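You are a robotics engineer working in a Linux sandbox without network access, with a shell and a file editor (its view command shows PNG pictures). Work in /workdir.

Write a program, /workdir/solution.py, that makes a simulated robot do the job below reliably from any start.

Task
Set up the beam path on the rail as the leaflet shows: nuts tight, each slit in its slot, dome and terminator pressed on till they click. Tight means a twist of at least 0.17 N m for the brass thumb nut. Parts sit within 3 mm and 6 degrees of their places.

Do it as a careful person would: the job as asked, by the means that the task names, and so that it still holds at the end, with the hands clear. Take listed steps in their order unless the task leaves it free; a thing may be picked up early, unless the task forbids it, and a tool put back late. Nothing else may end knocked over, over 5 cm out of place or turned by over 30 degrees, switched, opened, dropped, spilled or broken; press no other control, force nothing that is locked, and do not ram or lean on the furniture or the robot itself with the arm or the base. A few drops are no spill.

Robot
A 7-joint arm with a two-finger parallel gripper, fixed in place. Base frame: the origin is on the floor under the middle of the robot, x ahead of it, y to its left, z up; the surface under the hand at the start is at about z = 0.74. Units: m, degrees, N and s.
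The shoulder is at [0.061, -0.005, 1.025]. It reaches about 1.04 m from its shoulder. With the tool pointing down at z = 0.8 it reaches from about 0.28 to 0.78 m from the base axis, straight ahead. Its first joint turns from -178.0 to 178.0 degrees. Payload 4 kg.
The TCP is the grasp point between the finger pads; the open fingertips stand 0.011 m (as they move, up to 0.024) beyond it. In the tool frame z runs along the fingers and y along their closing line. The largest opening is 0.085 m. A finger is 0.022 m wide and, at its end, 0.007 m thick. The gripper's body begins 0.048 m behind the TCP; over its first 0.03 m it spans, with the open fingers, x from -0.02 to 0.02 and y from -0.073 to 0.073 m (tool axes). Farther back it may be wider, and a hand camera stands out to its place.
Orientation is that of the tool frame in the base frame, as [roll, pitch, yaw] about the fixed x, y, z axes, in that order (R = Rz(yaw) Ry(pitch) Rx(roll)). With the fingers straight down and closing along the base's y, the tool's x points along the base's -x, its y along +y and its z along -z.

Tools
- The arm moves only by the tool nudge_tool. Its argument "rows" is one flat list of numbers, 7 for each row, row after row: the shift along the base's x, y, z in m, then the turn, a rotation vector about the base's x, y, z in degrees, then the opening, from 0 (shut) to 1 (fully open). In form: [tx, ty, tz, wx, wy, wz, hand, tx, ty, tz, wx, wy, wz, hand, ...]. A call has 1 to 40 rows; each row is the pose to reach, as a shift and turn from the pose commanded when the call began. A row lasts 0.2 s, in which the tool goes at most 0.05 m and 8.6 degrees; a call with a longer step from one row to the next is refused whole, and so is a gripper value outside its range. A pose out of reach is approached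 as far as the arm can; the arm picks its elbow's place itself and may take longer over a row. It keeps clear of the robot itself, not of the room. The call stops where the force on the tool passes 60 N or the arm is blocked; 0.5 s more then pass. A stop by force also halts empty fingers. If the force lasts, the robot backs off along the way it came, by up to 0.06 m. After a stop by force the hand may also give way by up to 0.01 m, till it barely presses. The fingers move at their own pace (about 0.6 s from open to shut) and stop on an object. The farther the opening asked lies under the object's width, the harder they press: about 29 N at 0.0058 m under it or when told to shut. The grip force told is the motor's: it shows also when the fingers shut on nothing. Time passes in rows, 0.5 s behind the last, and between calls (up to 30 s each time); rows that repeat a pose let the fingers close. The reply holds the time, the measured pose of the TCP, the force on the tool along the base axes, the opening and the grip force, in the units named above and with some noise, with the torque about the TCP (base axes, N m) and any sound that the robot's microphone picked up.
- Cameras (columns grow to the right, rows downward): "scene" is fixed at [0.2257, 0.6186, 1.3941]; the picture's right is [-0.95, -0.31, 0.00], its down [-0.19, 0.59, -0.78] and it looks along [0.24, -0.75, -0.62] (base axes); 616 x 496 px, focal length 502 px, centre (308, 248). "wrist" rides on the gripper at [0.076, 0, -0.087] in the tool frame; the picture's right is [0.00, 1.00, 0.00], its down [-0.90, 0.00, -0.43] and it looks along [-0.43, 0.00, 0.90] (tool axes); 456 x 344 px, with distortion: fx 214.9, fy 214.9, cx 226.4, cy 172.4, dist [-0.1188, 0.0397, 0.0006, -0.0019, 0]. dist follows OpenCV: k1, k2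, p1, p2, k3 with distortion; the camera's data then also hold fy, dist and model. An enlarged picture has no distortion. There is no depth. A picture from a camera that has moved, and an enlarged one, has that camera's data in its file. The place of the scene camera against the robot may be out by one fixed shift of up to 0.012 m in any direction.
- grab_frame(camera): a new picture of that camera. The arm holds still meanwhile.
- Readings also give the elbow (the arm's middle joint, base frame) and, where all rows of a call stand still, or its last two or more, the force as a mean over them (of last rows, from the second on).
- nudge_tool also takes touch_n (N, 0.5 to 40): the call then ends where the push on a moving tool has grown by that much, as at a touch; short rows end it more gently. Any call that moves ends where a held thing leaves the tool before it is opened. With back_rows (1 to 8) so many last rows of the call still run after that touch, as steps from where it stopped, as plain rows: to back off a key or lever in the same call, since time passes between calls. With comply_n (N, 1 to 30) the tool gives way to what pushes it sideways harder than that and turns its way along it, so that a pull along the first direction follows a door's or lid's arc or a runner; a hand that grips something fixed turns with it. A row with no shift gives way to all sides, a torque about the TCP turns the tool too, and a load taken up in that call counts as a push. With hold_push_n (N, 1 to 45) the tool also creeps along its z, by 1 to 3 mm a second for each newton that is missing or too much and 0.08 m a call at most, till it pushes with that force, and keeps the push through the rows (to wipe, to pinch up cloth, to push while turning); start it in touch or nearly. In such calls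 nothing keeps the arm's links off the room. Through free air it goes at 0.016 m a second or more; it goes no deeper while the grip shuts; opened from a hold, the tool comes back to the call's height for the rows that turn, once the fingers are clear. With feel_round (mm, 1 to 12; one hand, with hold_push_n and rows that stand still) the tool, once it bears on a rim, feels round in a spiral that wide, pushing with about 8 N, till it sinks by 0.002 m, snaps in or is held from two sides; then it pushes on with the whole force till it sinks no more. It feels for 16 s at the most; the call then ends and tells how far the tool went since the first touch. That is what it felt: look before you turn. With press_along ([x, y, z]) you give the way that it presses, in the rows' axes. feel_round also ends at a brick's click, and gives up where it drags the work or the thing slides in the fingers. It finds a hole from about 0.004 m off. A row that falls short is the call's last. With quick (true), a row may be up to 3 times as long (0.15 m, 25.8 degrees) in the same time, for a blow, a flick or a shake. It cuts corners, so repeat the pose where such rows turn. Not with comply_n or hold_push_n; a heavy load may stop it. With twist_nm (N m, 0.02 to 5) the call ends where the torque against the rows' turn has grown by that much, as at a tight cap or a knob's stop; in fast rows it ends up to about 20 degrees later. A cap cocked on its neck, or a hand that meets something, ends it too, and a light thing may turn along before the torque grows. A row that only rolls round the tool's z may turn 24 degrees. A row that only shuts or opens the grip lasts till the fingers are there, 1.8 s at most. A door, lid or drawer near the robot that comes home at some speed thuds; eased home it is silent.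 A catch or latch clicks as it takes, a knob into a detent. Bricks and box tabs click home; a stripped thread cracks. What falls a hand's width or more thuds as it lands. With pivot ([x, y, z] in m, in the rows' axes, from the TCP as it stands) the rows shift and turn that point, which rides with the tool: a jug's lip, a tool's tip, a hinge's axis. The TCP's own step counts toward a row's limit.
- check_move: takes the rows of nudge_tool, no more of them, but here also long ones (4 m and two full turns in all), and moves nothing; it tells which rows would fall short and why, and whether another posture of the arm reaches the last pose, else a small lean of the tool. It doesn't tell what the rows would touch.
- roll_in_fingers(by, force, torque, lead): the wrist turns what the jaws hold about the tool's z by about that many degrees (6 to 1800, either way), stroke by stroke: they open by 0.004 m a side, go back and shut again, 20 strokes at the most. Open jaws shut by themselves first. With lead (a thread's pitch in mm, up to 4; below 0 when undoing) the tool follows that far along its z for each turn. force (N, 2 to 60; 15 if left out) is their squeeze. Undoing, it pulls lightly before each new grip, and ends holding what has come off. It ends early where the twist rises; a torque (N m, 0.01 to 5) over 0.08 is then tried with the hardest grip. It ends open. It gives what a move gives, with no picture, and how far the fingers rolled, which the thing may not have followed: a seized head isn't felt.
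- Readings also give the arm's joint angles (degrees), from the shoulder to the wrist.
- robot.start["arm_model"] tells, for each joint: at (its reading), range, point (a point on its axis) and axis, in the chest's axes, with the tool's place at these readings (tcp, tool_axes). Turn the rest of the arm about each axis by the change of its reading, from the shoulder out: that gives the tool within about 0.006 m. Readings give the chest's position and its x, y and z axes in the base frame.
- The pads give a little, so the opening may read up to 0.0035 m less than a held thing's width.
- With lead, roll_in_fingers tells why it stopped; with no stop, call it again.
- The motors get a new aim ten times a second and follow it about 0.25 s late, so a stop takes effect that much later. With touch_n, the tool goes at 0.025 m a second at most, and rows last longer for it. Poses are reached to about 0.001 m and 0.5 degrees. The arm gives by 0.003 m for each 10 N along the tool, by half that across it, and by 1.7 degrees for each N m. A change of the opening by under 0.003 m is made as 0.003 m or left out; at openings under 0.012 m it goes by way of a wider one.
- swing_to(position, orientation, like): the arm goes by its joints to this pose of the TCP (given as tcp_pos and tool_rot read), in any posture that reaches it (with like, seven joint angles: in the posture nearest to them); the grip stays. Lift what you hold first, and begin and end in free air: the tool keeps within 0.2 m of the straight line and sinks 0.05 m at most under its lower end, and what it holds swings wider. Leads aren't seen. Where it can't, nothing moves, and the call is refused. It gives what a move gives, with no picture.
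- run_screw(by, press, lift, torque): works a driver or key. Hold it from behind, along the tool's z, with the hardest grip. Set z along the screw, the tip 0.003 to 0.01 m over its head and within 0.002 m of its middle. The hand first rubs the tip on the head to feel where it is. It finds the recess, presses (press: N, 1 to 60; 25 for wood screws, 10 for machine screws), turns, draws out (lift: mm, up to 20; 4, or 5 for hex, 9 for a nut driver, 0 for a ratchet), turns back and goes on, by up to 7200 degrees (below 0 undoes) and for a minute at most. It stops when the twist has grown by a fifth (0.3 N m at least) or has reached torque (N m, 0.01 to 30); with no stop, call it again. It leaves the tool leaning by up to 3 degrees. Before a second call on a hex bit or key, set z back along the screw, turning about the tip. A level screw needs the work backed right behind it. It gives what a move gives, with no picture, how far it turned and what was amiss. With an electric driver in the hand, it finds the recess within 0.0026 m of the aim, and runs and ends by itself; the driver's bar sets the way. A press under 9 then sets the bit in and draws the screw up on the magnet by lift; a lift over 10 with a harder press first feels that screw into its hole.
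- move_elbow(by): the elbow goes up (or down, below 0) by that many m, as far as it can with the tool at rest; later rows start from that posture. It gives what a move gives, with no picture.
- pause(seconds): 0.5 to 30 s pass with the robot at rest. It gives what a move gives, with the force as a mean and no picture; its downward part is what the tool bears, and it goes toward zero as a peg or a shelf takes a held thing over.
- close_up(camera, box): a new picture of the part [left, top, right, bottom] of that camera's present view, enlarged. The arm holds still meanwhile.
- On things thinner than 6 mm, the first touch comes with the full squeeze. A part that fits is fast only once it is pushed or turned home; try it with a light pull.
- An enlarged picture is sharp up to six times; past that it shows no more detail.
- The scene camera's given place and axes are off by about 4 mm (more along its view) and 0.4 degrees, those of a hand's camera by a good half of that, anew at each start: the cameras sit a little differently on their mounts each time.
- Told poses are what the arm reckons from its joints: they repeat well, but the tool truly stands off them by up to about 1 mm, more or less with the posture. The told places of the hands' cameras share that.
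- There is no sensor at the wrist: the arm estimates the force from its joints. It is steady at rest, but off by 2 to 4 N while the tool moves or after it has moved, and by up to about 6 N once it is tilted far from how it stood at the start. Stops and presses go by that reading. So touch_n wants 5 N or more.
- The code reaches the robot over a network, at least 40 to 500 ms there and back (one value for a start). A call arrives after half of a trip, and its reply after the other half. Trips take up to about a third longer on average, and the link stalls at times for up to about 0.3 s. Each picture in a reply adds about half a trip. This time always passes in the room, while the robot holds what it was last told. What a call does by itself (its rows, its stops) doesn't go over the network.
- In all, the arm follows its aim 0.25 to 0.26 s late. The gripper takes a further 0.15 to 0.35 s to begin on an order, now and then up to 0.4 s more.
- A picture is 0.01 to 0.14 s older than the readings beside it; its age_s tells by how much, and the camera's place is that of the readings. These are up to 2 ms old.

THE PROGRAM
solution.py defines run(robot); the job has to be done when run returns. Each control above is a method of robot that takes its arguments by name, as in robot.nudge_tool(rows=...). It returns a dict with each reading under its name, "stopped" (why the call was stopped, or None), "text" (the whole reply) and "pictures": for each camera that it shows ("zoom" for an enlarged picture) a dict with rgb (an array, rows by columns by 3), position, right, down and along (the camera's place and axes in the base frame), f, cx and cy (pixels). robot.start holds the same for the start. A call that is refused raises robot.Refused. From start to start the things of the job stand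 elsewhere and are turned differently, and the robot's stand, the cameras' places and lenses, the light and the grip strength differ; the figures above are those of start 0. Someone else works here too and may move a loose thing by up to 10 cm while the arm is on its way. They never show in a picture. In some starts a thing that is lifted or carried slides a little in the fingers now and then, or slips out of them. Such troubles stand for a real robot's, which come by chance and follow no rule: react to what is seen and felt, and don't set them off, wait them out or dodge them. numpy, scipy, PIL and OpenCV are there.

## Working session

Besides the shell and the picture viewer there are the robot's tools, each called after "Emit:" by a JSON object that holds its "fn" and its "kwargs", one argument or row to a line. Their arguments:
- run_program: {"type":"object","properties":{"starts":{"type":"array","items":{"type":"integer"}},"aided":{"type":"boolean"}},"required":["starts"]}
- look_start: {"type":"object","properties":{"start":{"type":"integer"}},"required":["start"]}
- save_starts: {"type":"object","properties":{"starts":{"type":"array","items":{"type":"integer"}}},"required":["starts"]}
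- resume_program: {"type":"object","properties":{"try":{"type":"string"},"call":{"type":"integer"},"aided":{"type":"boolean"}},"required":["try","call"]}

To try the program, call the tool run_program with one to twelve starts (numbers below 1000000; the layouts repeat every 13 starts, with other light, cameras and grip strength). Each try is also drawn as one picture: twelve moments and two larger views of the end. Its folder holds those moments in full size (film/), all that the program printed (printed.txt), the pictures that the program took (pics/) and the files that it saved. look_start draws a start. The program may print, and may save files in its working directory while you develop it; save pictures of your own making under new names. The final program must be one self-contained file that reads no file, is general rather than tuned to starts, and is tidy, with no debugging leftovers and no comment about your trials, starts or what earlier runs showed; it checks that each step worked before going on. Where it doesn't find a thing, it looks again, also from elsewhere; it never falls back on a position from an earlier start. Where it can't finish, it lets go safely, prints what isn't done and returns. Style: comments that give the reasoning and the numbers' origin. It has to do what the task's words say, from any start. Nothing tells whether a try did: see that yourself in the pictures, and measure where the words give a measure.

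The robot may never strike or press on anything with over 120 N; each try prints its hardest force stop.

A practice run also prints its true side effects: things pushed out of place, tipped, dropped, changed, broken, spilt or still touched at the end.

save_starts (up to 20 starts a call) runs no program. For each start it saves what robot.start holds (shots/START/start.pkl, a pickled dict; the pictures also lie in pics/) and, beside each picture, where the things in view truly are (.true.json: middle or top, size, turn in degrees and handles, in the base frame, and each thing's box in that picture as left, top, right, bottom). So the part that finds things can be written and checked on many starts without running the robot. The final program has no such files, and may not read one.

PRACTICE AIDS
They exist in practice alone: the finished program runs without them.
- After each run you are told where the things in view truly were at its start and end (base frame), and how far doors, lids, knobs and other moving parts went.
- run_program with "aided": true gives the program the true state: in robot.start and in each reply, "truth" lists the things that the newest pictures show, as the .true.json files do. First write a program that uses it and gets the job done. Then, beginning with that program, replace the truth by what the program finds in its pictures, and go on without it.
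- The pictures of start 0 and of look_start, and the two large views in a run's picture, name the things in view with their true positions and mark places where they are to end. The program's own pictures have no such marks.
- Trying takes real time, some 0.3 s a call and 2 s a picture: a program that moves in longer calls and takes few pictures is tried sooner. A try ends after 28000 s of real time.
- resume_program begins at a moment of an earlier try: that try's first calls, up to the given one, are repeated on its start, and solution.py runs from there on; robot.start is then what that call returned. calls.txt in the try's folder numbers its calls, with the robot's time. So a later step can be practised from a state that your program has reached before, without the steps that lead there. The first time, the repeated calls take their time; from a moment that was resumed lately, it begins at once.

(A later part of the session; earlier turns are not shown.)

```bash
cd /workdir && ls dev dev/src && wc -l dev/src/*.py && cat dev/src/g_plan.py
```

```text
dev:
bench
build.py
colours.pkl
dev.py
dims2.pkl
dry.py
ed.py
found0.pkl
found1.pkl
found10.pkl
found11.pkl
found12.pkl
found2.pkl
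found3.pkl
found4.pkl
found5.pkl
found6.pkl
found7.pkl
found8.pkl
found9.pkl
full.py
j1.py
lay.py
mini.py
mkbench.py
mont.py
off.py
pm.py
prof1.py
quick.py
src
src_v0
src_v1
src_v2
src_v3
sumlog.py
t1.pkl
t1.py
t10.py
t11.py
t12.py
t13.py
t14.py
t1b.pkl
t1b.py
t1c.pkl
t1c.py
t2.pkl
t2.py
t20.py
t21.py
t22.py
t23.py
t24.py
t25.py
t26.py
t27.py
t3.py
t30.py
t31.py
t32.py
t33.py
t34.py
t35.py
t36.py
t37.py
t38.py
t4.pkl
t4.py
t4b.pkl
t5.py
t6.py
t7.py
t8.py
t9.py
x1.py
x_close.py
x_collect.py
x_survey.py
x_sweep.py

dev/src:
a_geom.py
b_models.py
c_view.py
d_find.py
e_arm.py
f_world.py
g_plan.py
h_job.py
   330 dev/src/a_geom.py
   141 dev/src/b_models.py
   354 dev/src/c_view.py
   352 dev/src/d_find.py
   281 dev/src/e_arm.py
   294 dev/src/f_world.py
   204 dev/src/g_plan.py
   452 dev/src/h_job.py
  2408 total

# ------------------------------------------------------------------ planning grasps

def pinches(kind):
    """Where the pads can hold a part: the axis they close along, from where to where, a cost for a poor place,
    and the flat faces there as (from, to) along each of the two other axes, all in mm.
    The poor places only serve to get a part out of a corner."""
    if kind in WINDOWS:
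        plate, cap = (8, 8) if kind == "orange" else (2, 4.5)
        return [(1, -15, 15, 0, [(1 - cap, cap - 1, 33, 45), (0.5 - plate, plate - 0.5, 1, 32)]),
                (0, -cap, cap, 0, [(-14, 14, 1 if kind == "orange" else 33, 45)]), (2, 0, 46, 2, [(-plate, plate, -14, 14)])]
    holder = [(1, -22, 22, 0, [(-14, 14, 20, 48)]), (1, -22, 22, 2, [(-46, 46, 20, 48)])]
    return {"silver": holder, "teal": holder,
            "stage": [(0, -23.7, 23.7, 0, [(-2, 2, 19.5, 29)]), (0, -8.8, 8.8, 4, [(40, 56, 10, 27)])],
            "detector": [(1, -23, 23, 0, [(-14, 14, 30, 59)]), (0, -20.5, 25.8, 2, [(-14, 14, 30, 57)])],
            "screen": [(0, -5, 5, 0, [(-4, 4, 26, 49)]), (2, 0, 50, 3, [(-4, 4, -4, 4)]), (0, -1.4, 1.4, 4, [(-55, -20, 34, 48)])],
            "nut": [(1, -12.4, 12.4, 0, [(-1, 1, 5.5, 15)]), (2, 0, 15, 2, [(-6, 6, -6, 6)])],
            "powder": [(1, -17.5, 17.5, 0, [(-1.5, 1.5, 0.5, 13.5)])],       # never by its face, which holds the powder
            "dome": [(1, -12.4, 12.4, 0, [(-1, 1, 0.5, 15.5)]), (2, 0, 24.4, 3, [(-3, 3, -3, 3)])],
            "terminator": [(1, -7.6, 7.6, 0, [(-1, 1, 7.5, 24)]), (2, 0, 25.8, 2, [(-3, 3, -3, 3)]),
                           (1, -3.9, 3.9, 3, [(-1, 1, 0.5, 6.5)])]}[kind]


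@functools.cache
def symmetries(kind):
    count = 24 if SHAPES[kind].round else 2 if kind in WINDOWS else 1
    return np.array([flat_pose(0, 0, 0, 360 * k / count) for k in range(count)])


@functools.cache
def grasps(kind):
    """Tool poses in a part's frame that hold it, with their widths (mm) and a cost for a poor hold."""
    tools, widths, costs, shape = [], [], [], SHAPES[kind]
    for axis, low, high, poor, faces in pinches(kind):
        closing, (first, second), width = np.eye(3)[axis], np.delete(np.eye(3), axis, 0), round(high - low, 1)
        face = np.array([u * first + v * second for u0, u1, v0, v1 in faces
                         for u in np.linspace(u0, u1, round(u1 - u0) + 1) for v in np.linspace(v0, v1, round(v1 - v0) + 1)])
        hand, body = hand_shape(round(width) + 6), np.vstack([shape.points, shape.skin])
        for lean in [0] if shape.round and axis == 2 else range(-165, 181, 15):
            z = turn(closing, lean) @ -second
            x, along = np.cross(closing, z), face @ z
            for depth, aside in itertools.product((3, 4.5, 6, 7.5, 9, 11, 14, 18), (0, -4, 4, -7, 7, -10, 10, -13, 13)):
                tip = along.min() + depth
                middle = (face[along <= (tip if lean else np.inf)] @ x).mean() + aside
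                held = face[(along <= tip) & (np.abs(face @ x - middle) <= 10.5)]
                # What keeps the part from swinging between the pads is how far the held patch spreads.
                spread = np.sqrt(held.var(0).sum()) if len(held) > 6 else 0
                tool = pose(((tip - fingertip(width)) * z + middle * x + (low + high) / 2 * closing) * MM, np.c_[x, closing, z])
                if spread > 1.5 and tip < along.max() + 9 and hand.gap(apply(inverse(tool), body), MM) >= MM:
                    for side in (0, 180) if len(symmetries(kind)) == 1 or axis == 2 else (0,):
                        tools.append(tool @ flat_pose(0, 0, 0, side))
                        widths.append(width)
                        # The camera sees little of a part that is pinched across a thin side.
                        costs.append(poor + 6 / spread + 4 / depth + (aside / 8) ** 2 * 0.5 + min(abs(lean) / 45, 2) * 0.5 + (width < 12))
    return np.array(tools), np.array(widths), np.array(costs)


def awkwardness(tools, widths):
    """A cost for tool poses (grasps by copies) from the arm's strain and the hand's lean; infinite into the table,
    where the arm could not draw back along the fingers and straight up, and where the wrist would bend backwards."""
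    lean = angle_between(tools[..., :3, 2], -UP)
    cost = np.where(lean < 66, (lean / 40) ** 2, np.inf)
    for width in np.unique(widths):
        rows, columns = np.nonzero(np.isfinite(cost) & (widths == width)[:, None])
        some = tools[rows, columns]
        lowest = (some[:, 2, :3] @ hand_shape(round(width)).corners.T).min(1, initial=np.inf) + some[:, 2, 3]
        away = strain(backed(some, 0.06), 165) + strain(shifted(some, 0.06 * UP), 165)
        usable = (lowest > TABLE + 0.6 * MM) & np.isfinite(away) & (posture(some)[0][:, 5] > 5)
        cost[rows, columns] += np.where(usable, strain(some), np.inf)
    return cost


class Surroundings:
    """Clearance costs: fingers may all but graze what is heavy, and keep farther from what is loose."""

    def __init__(self, bench, part, least=1.0):
        self.firm = Room(t for t in bench.room(part).things if t not in bench.loose)
        self.loose = Room(t for t in bench.loose if t is not part)
        self.least, self.failed = least, bench.failed_grasps

    def sifted(self, tools, widths, costs):
        """The costs of tool poses (grasps by copies), made infinite where the fingertips alone have no room."""
        for width in np.unique(widths):
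            rows, columns = np.nonzero(np.isfinite(costs) & (widths == width)[:, None])
            tips = [(x, side * (width / 2 + y), fingertip(width + 6)) for x in (-11, -4, 4, 11) for y in (3, 10) for side in (1, -1)]
            points = apply_each(tools[rows, columns], np.multiply(tips, MM)).reshape(-1, 3)
            for room, least in ((self.firm, 0.6), (self.loose, self.least)) if len(rows) else ():
                for thing in itertools.compress(room.things, np.linalg.norm(room.centres - points.mean(0), axis=1) < room.radii + 0.08):
                    blocked = (thing.shape.gaps(thing.local(points), MM) < min(least, 0.6) * MM).reshape(len(rows), -1).any(1)
                    costs[rows[blocked], columns[blocked]] = np.inf
        return costs

    def cost(self, hands):
        firm, loose = 2.0, 4.0
        for hand in hands:
            firm = min(firm, self.firm.gap(hand, firm * MM) / MM)
            loose = min(loose, self.loose.gap(hand, loose * MM) / MM) if firm > 0.6 else loose
            if firm <= 0.6 or loose < self.least:
                return np.inf
        return 0.3 * (2 - firm) ** 2 + 0.15 * (4 - loose) ** 2

    def taking(self, tool, width):
        """The cost of coming in along the fingers to a grasp, and the opening to do it with."""
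        shut = self.cost([hand_at(tool, width)])
        for spare, cost in ((12, 0), (6, 0.7)) if np.isfinite(shut) else ():
            cost += self.cost(hand_at(backed(tool, back), width + spare) for back in (0, 0.012, 0.03, 0.055))
            if np.isfinite(cost):
                again = sum(np.linalg.norm((T - tool)[:3, 3]) < 0.012 and abs(T[:3, 1] @ tool[:3, 1]) > 0.9 for T in self.failed)
                return max(cost, shut) + 2 * again ** 2, width + spare
        return np.inf, None

    def putting(self, tool, width, shorts):
        """The cost of coming down to a pose and leaving it open, with the opening and how far short (m) to stop."""
        for short, (spare, cost) in itertools.product(shorts, ((10, 0), (6, 0.3))):
            cost += self.cost(hand_at(shifted(tool, (short + rise) * MM * UP), width + wider)
                              for rise, wider in ((0, 0), (0, spare), (15, spare), (40, spare)))
            if np.isfinite(cost):
                return cost + 0.2 * short, (width + spare, short * MM)
        return np.inf, None


Taking = collections.namedtuple("Taking", "cost grasp skew width opening")      # grasp: the tool in the part's frame
Putting = collections.namedtuple("Putting", "goal opening short")


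def cheapest(check, poses, rough, limit=np.inf):
    """(cost, index, details) of the best pose under a limit. The rough costs are lower bounds, so the
    slow check is only needed till no pose that is left can do better."""
    found = None
    for k in np.argsort(rough):
        if rough[k] >= limit:
            break
        cost, details = check(poses[k])
        if rough[k] + cost < limit:
            limit, found = rough[k] + cost, (rough[k] + cost, k, details)
    return found


def plan_putting(held, width, goals, around, shorts, goal_costs=0.0):
    """The cheapest of the goals for a part as it is held, or None. The part may be let go some mm
    short of its goal (shorts) where it then slides home by itself."""
    tools = goals @ inverse(held.T)
    put = cheapest(lambda tool: around.putting(tool, width, shorts), tools, awkwardness(tools[None], np.array([width]))[0] + goal_costs)
    return put and Putting(goals[put[1]], *put[2])


def plan_taking(thing, goals, around, shorts, goal_costs=0.0, straight=False, skew=0):
    """The cheapest grasp that is free both where the part lies and at one of the goals, or None.
    The hand may come in skewed by some degrees; the closing pads then turn the part square."""
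    (tools, widths, costs), skew = grasps(thing.name), flat_pose(0, 0, 0, skew)
    if straight:
        kept = (tools[:, 2, 2] < -0.999) & (np.abs(tools[:, :2, 3]).max(1) < 0.1 * MM)
        tools, widths, costs = tools[kept], widths[kept], costs[kept]
    copies = symmetries(thing.name)
    picks = (thing.T @ copies)[None] @ (tools @ skew)[:, None]
    pick_costs = around.sifted(picks, widths, awkwardness(picks, widths))
    kept = np.isfinite(pick_costs).any(1)
    tools, widths, costs, picks, pick_costs = (column[kept] for column in (tools, widths, costs, picks, pick_costs))
    places = goals[None] @ tools[:, None]
    place_costs = awkwardness(places, widths) + goal_costs
    best, limit, bounds = None, np.inf, costs + pick_costs.min(1) + place_costs.min(1)
    for g in np.argsort(bounds):
        if bounds[g] >= limit:
            break
        take = cheapest(lambda tool: around.taking(tool, widths[g]), picks[g], pick_costs[g], limit - costs[g] - place_costs[g].min())
        put = take and cheapest(lambda tool: around.putting(tool, widths[g], shorts), places[g], place_costs[g], limit - costs[g] - take[0])
        if put:
            best = Taking(costs[g] + put[0] + take[0], copies[take[1]] @ tools[g] @ skew, skew, widths[g], take[2])
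            limit = best.cost - 0.15        # a gain smaller than this isn't worth the search
    return best


def level_roll(thing):
    """Turn a round part's frame about its axis till its y lies level, as the pads best close that way."""
    z = thing.T[:3, 2]
    if thing.shape.round and abs(z[2]) < 0.99:
        y = unit(np.cross(UP, z))
        thing.T = pose(thing.T[:3, 3], np.c_[np.cross(y, z), y, z])


def lying_on(thing, others):
    """The loose things that a straight lift of this one would carry along or throw over."""
    def overlap(other, rise):
        return -other.shape.gaps(other.local(apply(thing.T, thing.shape.probes) + rise * MM * UP), 0).min()

    return [o for o in others if o is not thing and np.linalg.norm(o.centre - thing.centre) < o.shape.radius + thing.shape.radius
            and o.centre[2] > thing.centre[2] and max(overlap(o, rise) for rise in (3, 6, 10, 15, 20)) > overlap(o, 0) + 1.8 * MM]


def parking_poses(thing, spot, seat_pose):
    """Ways to set a part down on a bare spot, in groups by its rest, the best group first. With each pose
    goes the cost of taking the part on from there to its seat."""
    tools, widths, costs = grasps(thing.name)
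    tools, widths, costs, copies = tools[costs < 4], widths[costs < 4], costs[costs < 4], symmetries(thing.name)
    onward = costs + awkwardness((seat_pose @ copies)[None] @ tools[:, None], widths).min(1)
    usable = np.isfinite(onward) & ((tools[:, 2, 2] < -0.999) | (thing.name != "nut"))
    # A thin slit stands on a 4 mm edge, so it is rather laid down than stood up.
    for rest, _ in sorted(rests(thing.name), key=lambda r: angle_between(r[0][:3, 2], UP) + 100 * (r[1] < 5 and not thing.shape.round)):
        parked = [thing.at(flat_pose(*spot, yaw) @ rest) for yaw in range(0, 360, 360 if thing.shape.round and rest[2, 2] > 0.99 else 30)]
        for part in parked:
            level_roll(part)
        goals = np.array([part.T @ copies for part in parked])
        after = [(onward[usable, None] + awkwardness(poses[None] @ tools[usable, None], widths[usable])).min(initial=30) for poses in goals]
        yield goals.reshape(-1, 4, 4), np.repeat(after, len(copies))
```

```bash
cd /workdir && cat dev/src/h_job.py
```

```text
# ------------------------------------------------------------------ the job

CLICKING = ("dome", "terminator")
# A nut seats after 6.1 turns of 1 mm, and the pads then slip on it at about 0.3 N m. The torque that it is
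# tested with lies over the 0.17 N m asked for, and under what a weak grip can still pass on.
NUT_WIDTH, NUT_PITCH, NUT_DEGREES, NUT_TORQUE = 24.8, 1.0, 2250, 0.2


class Seat:
    """Where a part belongs: a place (mm) on its host, how far above that it first can touch, and how far
    short of it the part may be let go."""

    def __init__(self, kind, host, place, entry, shorts=(0,)):
        self.kind, self.host, self.T = kind, host, pose(np.multiply(place, MM))
        self.entry, self.shorts = entry * MM, shorts
        self.part, self.fast = None, False      # fast: screwed tight, or clicked home

    def __str__(self):
        return f"the {self.kind} part on the {self.host}"


def seats():
    """The leaflet's steps 2 to 7, in its order."""
    slots = [("silver", x) for x in SLOTS] + [("teal", -x) for x in SLOTS[::-1]]
    colours = "orange", "red", "yellow", "blue", "green", "white", "purple", "orange"
    return ([Seat(kind, "rail", (x, 0, 0), 16.6) for kind, x in STATIONS.items()]
            + [Seat("nut", kind, (0, STUD_Y, FOOT), 8.6) for kind in STATIONS]
            + [Seat(colour, host, (x, 0, 20.4), 27.6, (0, 3, 6, 10, 14)) for colour, (host, x) in zip(colours, slots)]
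            + [Seat("powder", "stage", (0, 0, 24.6), 4.4, (0, 1.5)), Seat("dome", "rail", (LAMP_X, 0, 70.5), 15.5),
               Seat("screen", "stage", (0, SOCKET_Y, 10), 17), Seat("terminator", "detector", (0, 0, 64.5), 5.5)])


class Job:
    def __init__(self, robot):
        self.arm = Arm(robot)
        self.bench, self.seats = Bench(self.arm), seats()
        self.eyes, self.rail_lost = self.bench.eyes, False

    # -- seats

    def host(self, seat):
        """The mounted carrier that a seat lies in, if any. The studs belong to the rail."""
        return next((t for t in self.bench.mounted if t.name == seat.host and seat.kind != "nut"), None)

    def seat_pose(self, seat):
        host = self.host(seat)
        return (host.T if host else self.bench.rail.T @ pose((STATIONS.get(seat.host, 0) * MM, 0, 0))) @ seat.T

    def nearest_pose(self, seat, T):
        """Of the poses in which a part may sit in a seat, the one nearest to T."""
        goal = self.seat_pose(seat)
        if SHAPES[seat.kind].round:
            return pose(goal[:3, 3], rotation_between(T[:3, 2], goal[:3, 2]) @ T[:3, :3])
        return min(goal @ symmetries(seat.kind), key=lambda other: apart(other, T)[1])

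    def sits(self, seat, part, raised=0.0):
        """Whether a part is in its seat, or up to so far above it, within what the task allows."""
        goal = self.nearest_pose(seat, part.T)
        x, y, z = apply(part.T, part.shape.centre) - apply(goal, part.shape.centre)
        log("    sits?", seat.kind, mm([x, y, z]), apart(goal, part.T)[1]) if math.hypot(x, y) < 0.01 else None  # dev
        return part.name == seat.kind and math.hypot(x, y) < 2.6 * MM and abs(z) < 2.6 * MM + raised and apart(goal, part.T)[1] < 6

    def resting_in(self, seat):
        """The loose part that lies in a seat, or on it waiting to be fastened."""
        raised = seat.entry if seat.kind == "nut" else 2 * MM if seat.kind in CLICKING else 0
        return next((t for t in self.bench.loose if t.name == seat.kind and self.sits(seat, t, raised)), None)

    # -- choosing

    def parking(self, thing, planner):
        """What a planner makes of the ways to set a part down on bare bench, or None."""
        seat = min((s for s in self.seats if s.kind == thing.name), key=lambda s: s.part is not None)
        for spot in itertools.islice(self.bench.free_spots(thing.centre), 2):
            for goals, costs in parking_poses(thing, spot, self.seat_pose(seat)):
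                plan = planner(goals, shorts=(0, 1.5), goal_costs=costs)
                if plan:
                    return plan
        return None

    def choose(self, seat):
        """What to take next for a seat and how, and whether it can go there at once. If not, it is the part
        itself, to be set down for a better grasp, or a neighbour that is in the way."""
        bench = self.bench
        for thing in bench.loose:
            level_roll(thing)
        parts = [t for t in bench.loose if t.name == seat.kind]
        free = [t for t in parts if not lying_on(t, bench.loose)]
        goals = self.seat_pose(seat) @ symmetries(seat.kind)
        plans = [(t, plan_taking(t, goals, Surroundings(bench, t), seat.shorts, straight=seat.kind == "nut")) for t in free]
        plans = [(thing, plan, True) for thing, plan in plans if plan]
        if plans:
            return min(plans, key=lambda choice: choice[1].cost + 3 * (choice[0].likeness < SURE))
        gaps = {t: min(t.distance(apply(part.T, part.shape.probes)).min() for part in parts) for t in bench.loose if t not in parts}
        neighbours = sorted((t for t in gaps if gaps[t] < 0.025), key=lambda t: (bool(lying_on(t, bench.loose)), gaps[t]))
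        # In a corner the hand may have to come in skewed, and in a heap the fingers may have to nudge a neighbour aside.
        for least, skew in ((1.0, 0), (1.0, 12), (-1.5, 0), (-4.0, 0), (-4.0, 12), (-4.0, 22)):
            for thing in free + neighbours + [t for t in parts if t not in free]:
                around = Surroundings(bench, thing, least)
                plans = [self.parking(thing, functools.partial(plan_taking, thing, around=around, skew=s)) for s in {skew, -skew}]
                if any(plans):
                    return thing, min(filter(None, plans), key=lambda plan: plan.cost), False
        bench.inspect(parts[0])
        raise Trouble(f"there is no way to take the {seat.kind} part")

    # -- taking

    def grasp(self, thing, plan):
        """Look at a part once more from just above, and close the fingers on it."""
        arm, bench, before = self.arm, self.bench, thing.T
        log("take", thing.name, "cost", plan.cost, "lean in part", round(angle_between(plan.grasp[:3, 2], -UP)), "lean", round(angle_between((thing.T @ plan.grasp)[:3, 2], -UP)), "tip", mm(backed(plan.grasp, -fingertip(plan.width) * MM)[:3, 3]), plan.width, plan.opening)  # dev
        bench.failed_grasps.append(thing.T @ plan.grasp)        # till it has proved itself
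        arm.travel(backed(thing.T @ plan.grasp, 0.055), bench.room(), plan.opening)
        if not bench.confirm(thing, [self.eyes.close(thing.centre, 3.2 * thing.shape.radius + 0.02)]):
            bench.forget(thing)
            raise Trouble(f"the {thing.name} part is not as it was")
        if np.linalg.norm(thing.centre - thing.at(before).centre) > 3 * MM or apart(before, thing.T)[1] > 7:
            bench.inspect(thing)
            raise Trouble(f"the {thing.name} part has shifted")
        grasp = thing.T @ plan.grasp
        bench.forget(thing)
        arm.line(backed(grasp, 0.045))
        touched = arm.feel(grasp, step=2 * MM)
        log("  at grasp: touched", touched, mm(arm.tool[:3, 3] - grasp[:3, 3]), apart(arm.tool, grasp)[1], "joints", arm.joints, "force", arm.force)  # dev
        if touched and apart(arm.tool, grasp)[0] > 2 * MM:
            self.back_out(plan.opening, f"the fingers met something on their way to the {thing.name} part")
        held = thing.at(plan.skew @ inverse(arm.tool) @ thing.T)
        arm.fingers(0)
        log("  width", arm.opening, "of", plan.width, "force", arm.force)  # dev
        if not plan.width - 2.5 < arm.opening < plan.width + 1.5:
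            bench.phantoms.append(thing)
            self.back_out(max(plan.opening, arm.opening + 6), f"the fingers did not close properly on the {thing.name} part")
        arm.held, arm.grip = held, arm.opening
        held.likeness = self.fit_held()
        bench.failed_grasps.pop()

    def back_out(self, opening, why):
        self.arm.held = None
        self.arm.fingers(opening)
        self.arm.withdraw(-0.055 * self.arm.aim[:3, 2])
        raise Trouble(why)

    def take(self, thing, plan):
        self.grasp(thing, plan)
        grasp = self.arm.aim
        if self.arm.feel(shifted(grasp, 0.022 * UP), 15, 3 * MM):       # the heaviest part weighs under 5 N
            self.bench.failed_grasps.append(grasp)
            self.bench.phantoms.append(thing)
            self.arm.feel(grasp)
            self.back_out(plan.opening, f"the {thing.name} part is caught")

    def fit_held(self):
        """Measure how the part lies in the fingers; gives the share of its edges that bear this out. The pads square
        it up, but it can slide and swing between them, which shows in the edges that lie level in the picture."""
        arm, stayed, slid = self.arm, self.arm.load, self.arm.load
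        view = self.eyes.close(stayed.centre, 2.2 * stayed.shape.radius + 0.02)
        pads, others = backed(arm.tool, -0.016), neighbours_of(stayed, self.bench.things())
        fit([Tether(stayed, (1, 0.8, 1), (1, 1.5, 1.5), pads)], [view], (1.0, 0.6, 0.4), others, most=300)
        refit(Tether(slid, (2, 0.7, 2), (0.8, 5, 1.2), pads), [view], others, 300)
        supports = {load: edge_support(load, [view], others, 0.4 * MM, level_only=True)[0] for load in (stayed, slid)}
        load = slid if supports[slid] > supports[stayed] + 0.07 else stayed        # one picture leaves some play along its rays
        log("  held", load.name, "support %.2f %.2f" % tuple(supports.values()), "SLID" * (load is slid), "change in tool", mm((load.centre - arm.load.centre) @ arm.tool[:3, :3]), Rotation.from_matrix(arm.tool[:3, :3].T @ load.T[:3, :3] @ arm.held.T[:3, :3].T).as_rotvec(degrees=True).round(1))  # dev
        snap("held %s %.2f" % (load.name, supports[load]), view, [load], others); keep("held", view, arm.tool, arm.held, load, others, arm.opening)  # dev
        arm.held.T = inverse(arm.tool) @ load.T
        return supports[load]

    # -- putting

    def over(self, goal, rise):
        """The tool pose that holds the part so far above a goal."""
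        return shifted(goal @ inverse(self.arm.held.T), rise * UP)

    def release(self):
        """From here on the held part counts as lying where it is."""
        part, self.arm.held = self.arm.load, None
        part.likeness = SURE
        self.bench.loose.append(part)
        return part

    def let_go(self, opening):
        part = self.release()
        self.arm.fingers(opening)
        self.arm.withdraw(0.05 * UP)
        return part

    def park(self):
        """Set the held part down on bare bench."""
        arm, bench = self.arm, self.bench
        plan = self.parking(arm.load, functools.partial(plan_putting, arm.held, arm.grip, around=Surroundings(bench, arm.load)))
        if plan is None:                    # as it is held it rests in no known way, so it may topple
            lowest = min(apply(body.T, body.shape.corners)[:, 2].min() for body in (arm.load, arm.hand))
            plan = Putting(shifted(arm.load.T, next(bench.free_spots(arm.load.centre)) - np.r_[arm.load.centre[:2], lowest]), arm.grip + 10, 0)
        arm.travel(self.over(plan.goal, 0.025), bench.room())
        arm.feel(self.over(plan.goal, plan.short or -2.5 * MM), 6, 1.2 * MM)
        log("  parked at", mm(arm.load.T[:3, 3] - plan.goal[:3, 3]), arm.force)  # dev
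        part = self.let_go(plan.opening)
        part.T = plan.goal
        if not bench.confirm(part, [self.eyes.close(part.centre, 3.2 * part.shape.radius + 0.02)]):
            bench.inspect(part)

    def look_at_seat(self, seat, width):
        """Measure the held part and its seat afresh; gives the pose that the part is to take."""
        arm, bench, host = self.arm, self.bench, self.host(seat)
        if self.fit_held() < 0.55 * arm.held.likeness:
            raise Trouble(f"the {seat.kind} part has slid too far in the fingers")
        view = self.eyes.close((arm.load.T + shifted(self.seat_pose(seat), seat.entry * UP))[:3, 3] / 2, width)
        if not bench.refit_rail([view], [arm.load]):
            self.rail_lost = True
            raise Trouble("the rail is not where it was")
        if host:                            # a carrier has a millimetre of play on its stud and pin
            fit([Tether(host, (0.4, 0.4, 0.1), (0.1, 0.1, 0.4))], [view], (0.7, 0.45), bench.things() + [arm.load])
        snap("over", view, [arm.load, bench.rail] + bench.mounted)  # dev
        return self.nearest_pose(seat, arm.load.T)

    def insert(self, seat):
        """Bring the held part over its seat, line it up by pictures, and lower it till it is in.
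        Gives the opening to leave it with."""
        arm, bench = self.arm, self.bench

        def planned():
            plan = plan_putting(arm.held, arm.grip, self.seat_pose(seat) @ symmetries(seat.kind), Surroundings(bench, arm.load), seat.shorts)
            if plan is None:
                raise Trouble(f"the {seat.kind} part can't be put in as it is held")
            return plan

        def lowered():
            """A touch well over the seat is a touch on its rim. A nut only goes on the stud's tip."""
            touched = arm.feel(self.over(goal, plan.short or -0.007), 8, 1.2 * MM)
            log("  touched", touched, "off seat", mm((arm.load.T - goal)[:3, 3] @ bench.rail.T[:3, :3]), "force", arm.force, arm.heard)  # dev
            return not touched or (arm.load.T - goal)[2, 3] < (0.0105 if seat.kind == "nut" else plan.short + 0.004)

        plan = planned()
        # The first look is from above the tube's lamp, the highest thing on the rail, in case the rail was moved.
        high = self.over(plan.goal, max(bench.rail.T[2, 3] + 0.1 - plan.goal[2, 3], seat.entry + 0.02))
        arm.travel(high if np.isfinite(strain(high, 165)) else self.over(plan.goal, 0.055), bench.room())
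        goal = self.look_at_seat(seat, 0.22)
        for _ in range(2):
            arm.line(self.over(goal, seat.entry + 0.008))
            goal = self.look_at_seat(seat, 2.4 * arm.held.shape.radius + 0.06)
            arm.line(self.over(goal, seat.entry + 0.003))
            log("  lined up", mm((arm.load.T - goal)[:3, 3] @ bench.rail.T[:3, :3]), "joints", arm.joints, "force", arm.force)  # dev
            if lowered():
                return plan.opening
            arm.feel_round()
            log("  felt round", arm.text.split("]]")[-1].replace("\n", " ; "))  # dev
            if lowered():
                return plan.opening
            arm.withdraw((self.over(goal, seat.entry + 0.008) - arm.tool)[2, 3] * UP)
        raise Trouble(f"the {seat.kind} part does not go in")

    # -- fastening

    def screw_down(self, seat):
        """Run the held nut down its stud in strokes, tighten it and leave it. Tells whether it got tight."""
        arm, start = self.arm, self.arm.aim
        seated, room = self.over(self.nearest_pose(seat, arm.load.T), 0), self.bench.room()
        height, opening = max((start - seated)[2, 3], 0), NUT_WIDTH + 7

        def reach(way):
            """How far the hand may roll: next to the detector its knuckles leave some 55 degrees in all."""
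            for angle in range(5, 80, 5):
                tool = seated @ flat_pose(0, 0, 0, way * angle)
                if min(room.gap(hand_at(tool, w), MM) for w in (NUT_WIDTH, opening)) < MM or np.isinf(strain(tool, 160)):
                    return way * (angle - 5)
            return way * 75

        def rolled(first, last):
            """Rows of at most 24 degrees from one angle to another, both included, as deep as the nut has got."""
            tool = shifted(start, -min(turned / 360 * NUT_PITCH * MM, height) * UP)
            return [tool @ flat_pose(0, 0, 0, a) for a in np.linspace(first, last, math.ceil(abs(last - first) / 23.5) + 1)]

        def strokes(first, count):
            """Turn the nut on, open, go back and shut again."""
            forth, back = rolled(first, high), rolled(high, low)
            arm.follow((forth + back[:1] + back + back[-1:]) * count, ([0] * (len(forth) + 1) + [opening] * len(back) + [0]) * count)
            log("  turned", turned, "width", arm.opening, "force", arm.force, arm.stopped)  # dev
            if arm.stopped or abs(arm.opening - NUT_WIDTH) > 2:
                self.bench.forget(nut)
                self.back_out(opening, "the nut did not take the thread")
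            return count * max(high - first - 2, 0)         # the pads lose 2 degrees in taking up the load

        low, high = reach(-1), reach(1)
        log("  sector", low, high, "height", mm(height))  # dev
        if high - low < 20:
            raise Trouble("there is no room to turn the nut")
        nut, turned, tight = self.release(), 0, False
        to_go = min(NUT_DEGREES, height / (NUT_PITCH * MM) * 360)
        turned += strokes(0, 1)
        while not tight and turned < to_go + 900:
            turned += strokes(low, int(np.clip(math.ceil((to_go - turned) / (high - low)), 1, 2 if high - low > 70 else 4)))
            if turned >= to_go:
                # The twist reading wanders as the wrist turns, so only a stop that comes at once counts.
                reply = arm.call("roll_in_fingers", by=20, lead=NUT_PITCH, torque=NUT_TORQUE)
                log("  roll", turned, arm.text.split("]]")[-1].replace("\n", " ; "), heading((inverse(start) @ arm.tool)[:3, 0]))  # dev
                arm.aim, arm.asked = arm.tool, arm.opening
                tight = "torque" in (arm.stopped or "") and reply.get("fingers rolled", 0) < 9
                if not tight:
                    arm.move(leg(arm.aim, rolled(low, low)[0], 0.01, 8, eased=False))
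                    arm.fingers(0)
        arm.withdraw(0.05 * UP)
        return nut, tight

    def press_held(self, seat):
        """Press the held part on till it clicks, with no more than the pads can pass on (some 28 N)."""
        for newtons in (16, 24):
            if "snap" not in self.arm.heard:
                self.arm.feel(shifted(self.arm.aim, -0.02 * UP), newtons, 1 * MM)
                log("  pressed", newtons, self.arm.heard, mm((self.arm.load.T - self.seat_pose(seat))[:3, 3]))  # dev
        return "snap" in self.arm.heard

    def press_on_top(self, part):
        """Press a part home with the shut fingertips, as hard as the stiffest push fits need (45 N)."""
        arm, room = self.arm, self.bench.room(part)
        top = part.centre + (part.shape.high - part.shape.centre)[2] * UP
        tools = np.array([pose(top + fingertip(0) * MM * UP, leaning((0, 0, 0), yaw)) for yaw in range(0, 360, 15)])
        best = cheapest(lambda tool: (0 if room.gap(hand_at(tool, 0), 0.005) >= 0.005 else np.inf, None), tools, strain(tools))
        if best is None:
            raise Trouble(f"the top of the {part.name} part is out of reach")
        arm.travel(backed(tools[best[1]], 0.03), self.bench.room(), 0)
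        if not arm.feel(backed(tools[best[1]], -0.008), 6):
            arm.withdraw(0.05 * UP)
            self.bench.forget(part)
            raise Trouble(f"the {part.name} part was not felt")
        for newtons in (30, 45):
            if "snap" not in arm.heard:
                arm.follow([arm.aim] * 12, hold_push_n=newtons)
                log("  pressed on top", newtons, arm.force, arm.heard, arm.stopped)  # dev
        arm.withdraw(0.06 * UP)

    # -- the steps

    def check(self, seat, part):
        """Look whether a part that was let go sits in its seat; if one picture leaves a doubt, from all sides."""
        bench = self.bench
        part.T = self.nearest_pose(seat, part.T)
        view = self.eyes.close(part.centre, 2.4 * part.shape.radius + 0.06)
        bench.refit_rail([view])
        part.T = goal = self.nearest_pose(seat, part.T)
        if not (bench.confirm(part, [view], (0.7, 0.7, 1.5)) and self.sits(seat, part, -0.6 * MM)):
            part.T = goal
            bench.inspect(part, anew=False)

    def adopt(self, seat):
        """Count the part that sits in a seat as mounted, if it is as fast as it has to be."""
        part = self.resting_in(seat)
        if part and self.sits(seat, part) and (seat.fast or seat.kind not in ("nut",) + CLICKING):
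            self.bench.loose.remove(part)
            self.bench.mounted.append(part)
            seat.part = part

    def work_on(self, seat):
        """One go at a seat: it gets the part in, or fastens it, or moves something aside, or finds the part."""
        arm, bench = self.arm, self.bench
        if arm.held:
            self.park()
        if self.rail_lost:
            bench.find_rail()
            self.rail_lost = False
        parts = [t for t in bench.loose if t.name == seat.kind]
        if not parts:
            return bench.hunt(seat.kind)
        part, arm.heard = self.resting_in(seat), ""
        if part is None:
            thing, plan, direct = self.choose(seat)
            self.take(thing, plan)
            if not direct:
                return self.park()
            opening, seat.fast = self.insert(seat), False
            if seat.kind in CLICKING:
                seat.fast = self.press_held(seat)
            if seat.kind != "nut":
                part = self.let_go(opening)
        elif seat.kind == "nut":
            plan = plan_taking(part, self.seat_pose(seat) @ symmetries("nut"), Surroundings(bench, part), (0,), straight=True)
            if plan is None:
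                raise Trouble("the nut on its stud can't be reached")
            self.grasp(part, plan)
        else:
            self.press_on_top(part)
            seat.fast = True
        if seat.kind == "nut":
            part, seat.fast = self.screw_down(seat)
        self.check(seat, part)

    def fill(self, seat):
        for _ in range(14 if "Fake" not in globals() else 5):
            self.adopt(seat)
            if seat.part:
                return
            save_state(self, seat.kind) if not self.arm.held else None  # dev
            try:
                self.work_on(seat)
            except Trouble as trouble:
                print(f"Trying again: {trouble}.")
                log("TROUBLE", trouble)  # dev
                if isinstance(trouble, Slipped):
                    self.bench.forget(trouble.load)
        self.adopt(seat)
        if seat.part is None:
            raise Stuck(f"{seat} could not be mounted")

    def review(self):
        """Look the whole rail over. What later work has put out of its seat counts as loose again."""
        bench = self.bench
        views = bench.scan(bench.rail.centre, 0.2, [apply(bench.rail.T, (x, -0.015, 0.04)) for x in (-0.14, -0.03, 0.08, 0.17)])
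        bench.refit_rail(views)
        for seat in self.seats[len(STATIONS):]:         # the carriers are held by their nuts
            part = seat.part
            if not (bench.confirm(part, closest_views(views, part.centre, part.shape.radius)) and self.sits(seat, part)):
                log("REVIEW doubts", seat)  # dev
                bench.mounted.remove(part)
                bench.loose.append(part)
                seat.part = None
                bench.inspect(part, anew=False)
                self.adopt(seat)

    def do(self):
        for tries_left in (2, 1, 0):
            try:
                self.bench.survey()
                break
            except Trouble as trouble:
                if not tries_left:
                    raise Stuck(trouble) from None
        for _ in range(3):
            for seat in self.seats:
                self.fill(seat)
            self.review()
            if all(seat.part for seat in self.seats):
                return

    def stand_clear(self):
        """Put down whatever is held, and lift the open hand away."""
        arm = self.arm
        if arm.held:
            self.park()
        arm.withdraw(max(TABLE + 0.22 - arm.tool[2, 3], 0.01) * UP)
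        arm.fingers(WIDE_OPEN)


def run(robot):
    job = Job(robot)
    for stage in (job.do, job.stand_clear):
        try:
            stage()
        except (Trouble, Stuck) as reason:
            print(f"Stopped: {reason}.")
    for seat in job.seats:
        if seat.part is None:
            print(f"Not done: {seat}.")
    if all(seat.part for seat in job.seats):
        print("The beam path is set up.")
```

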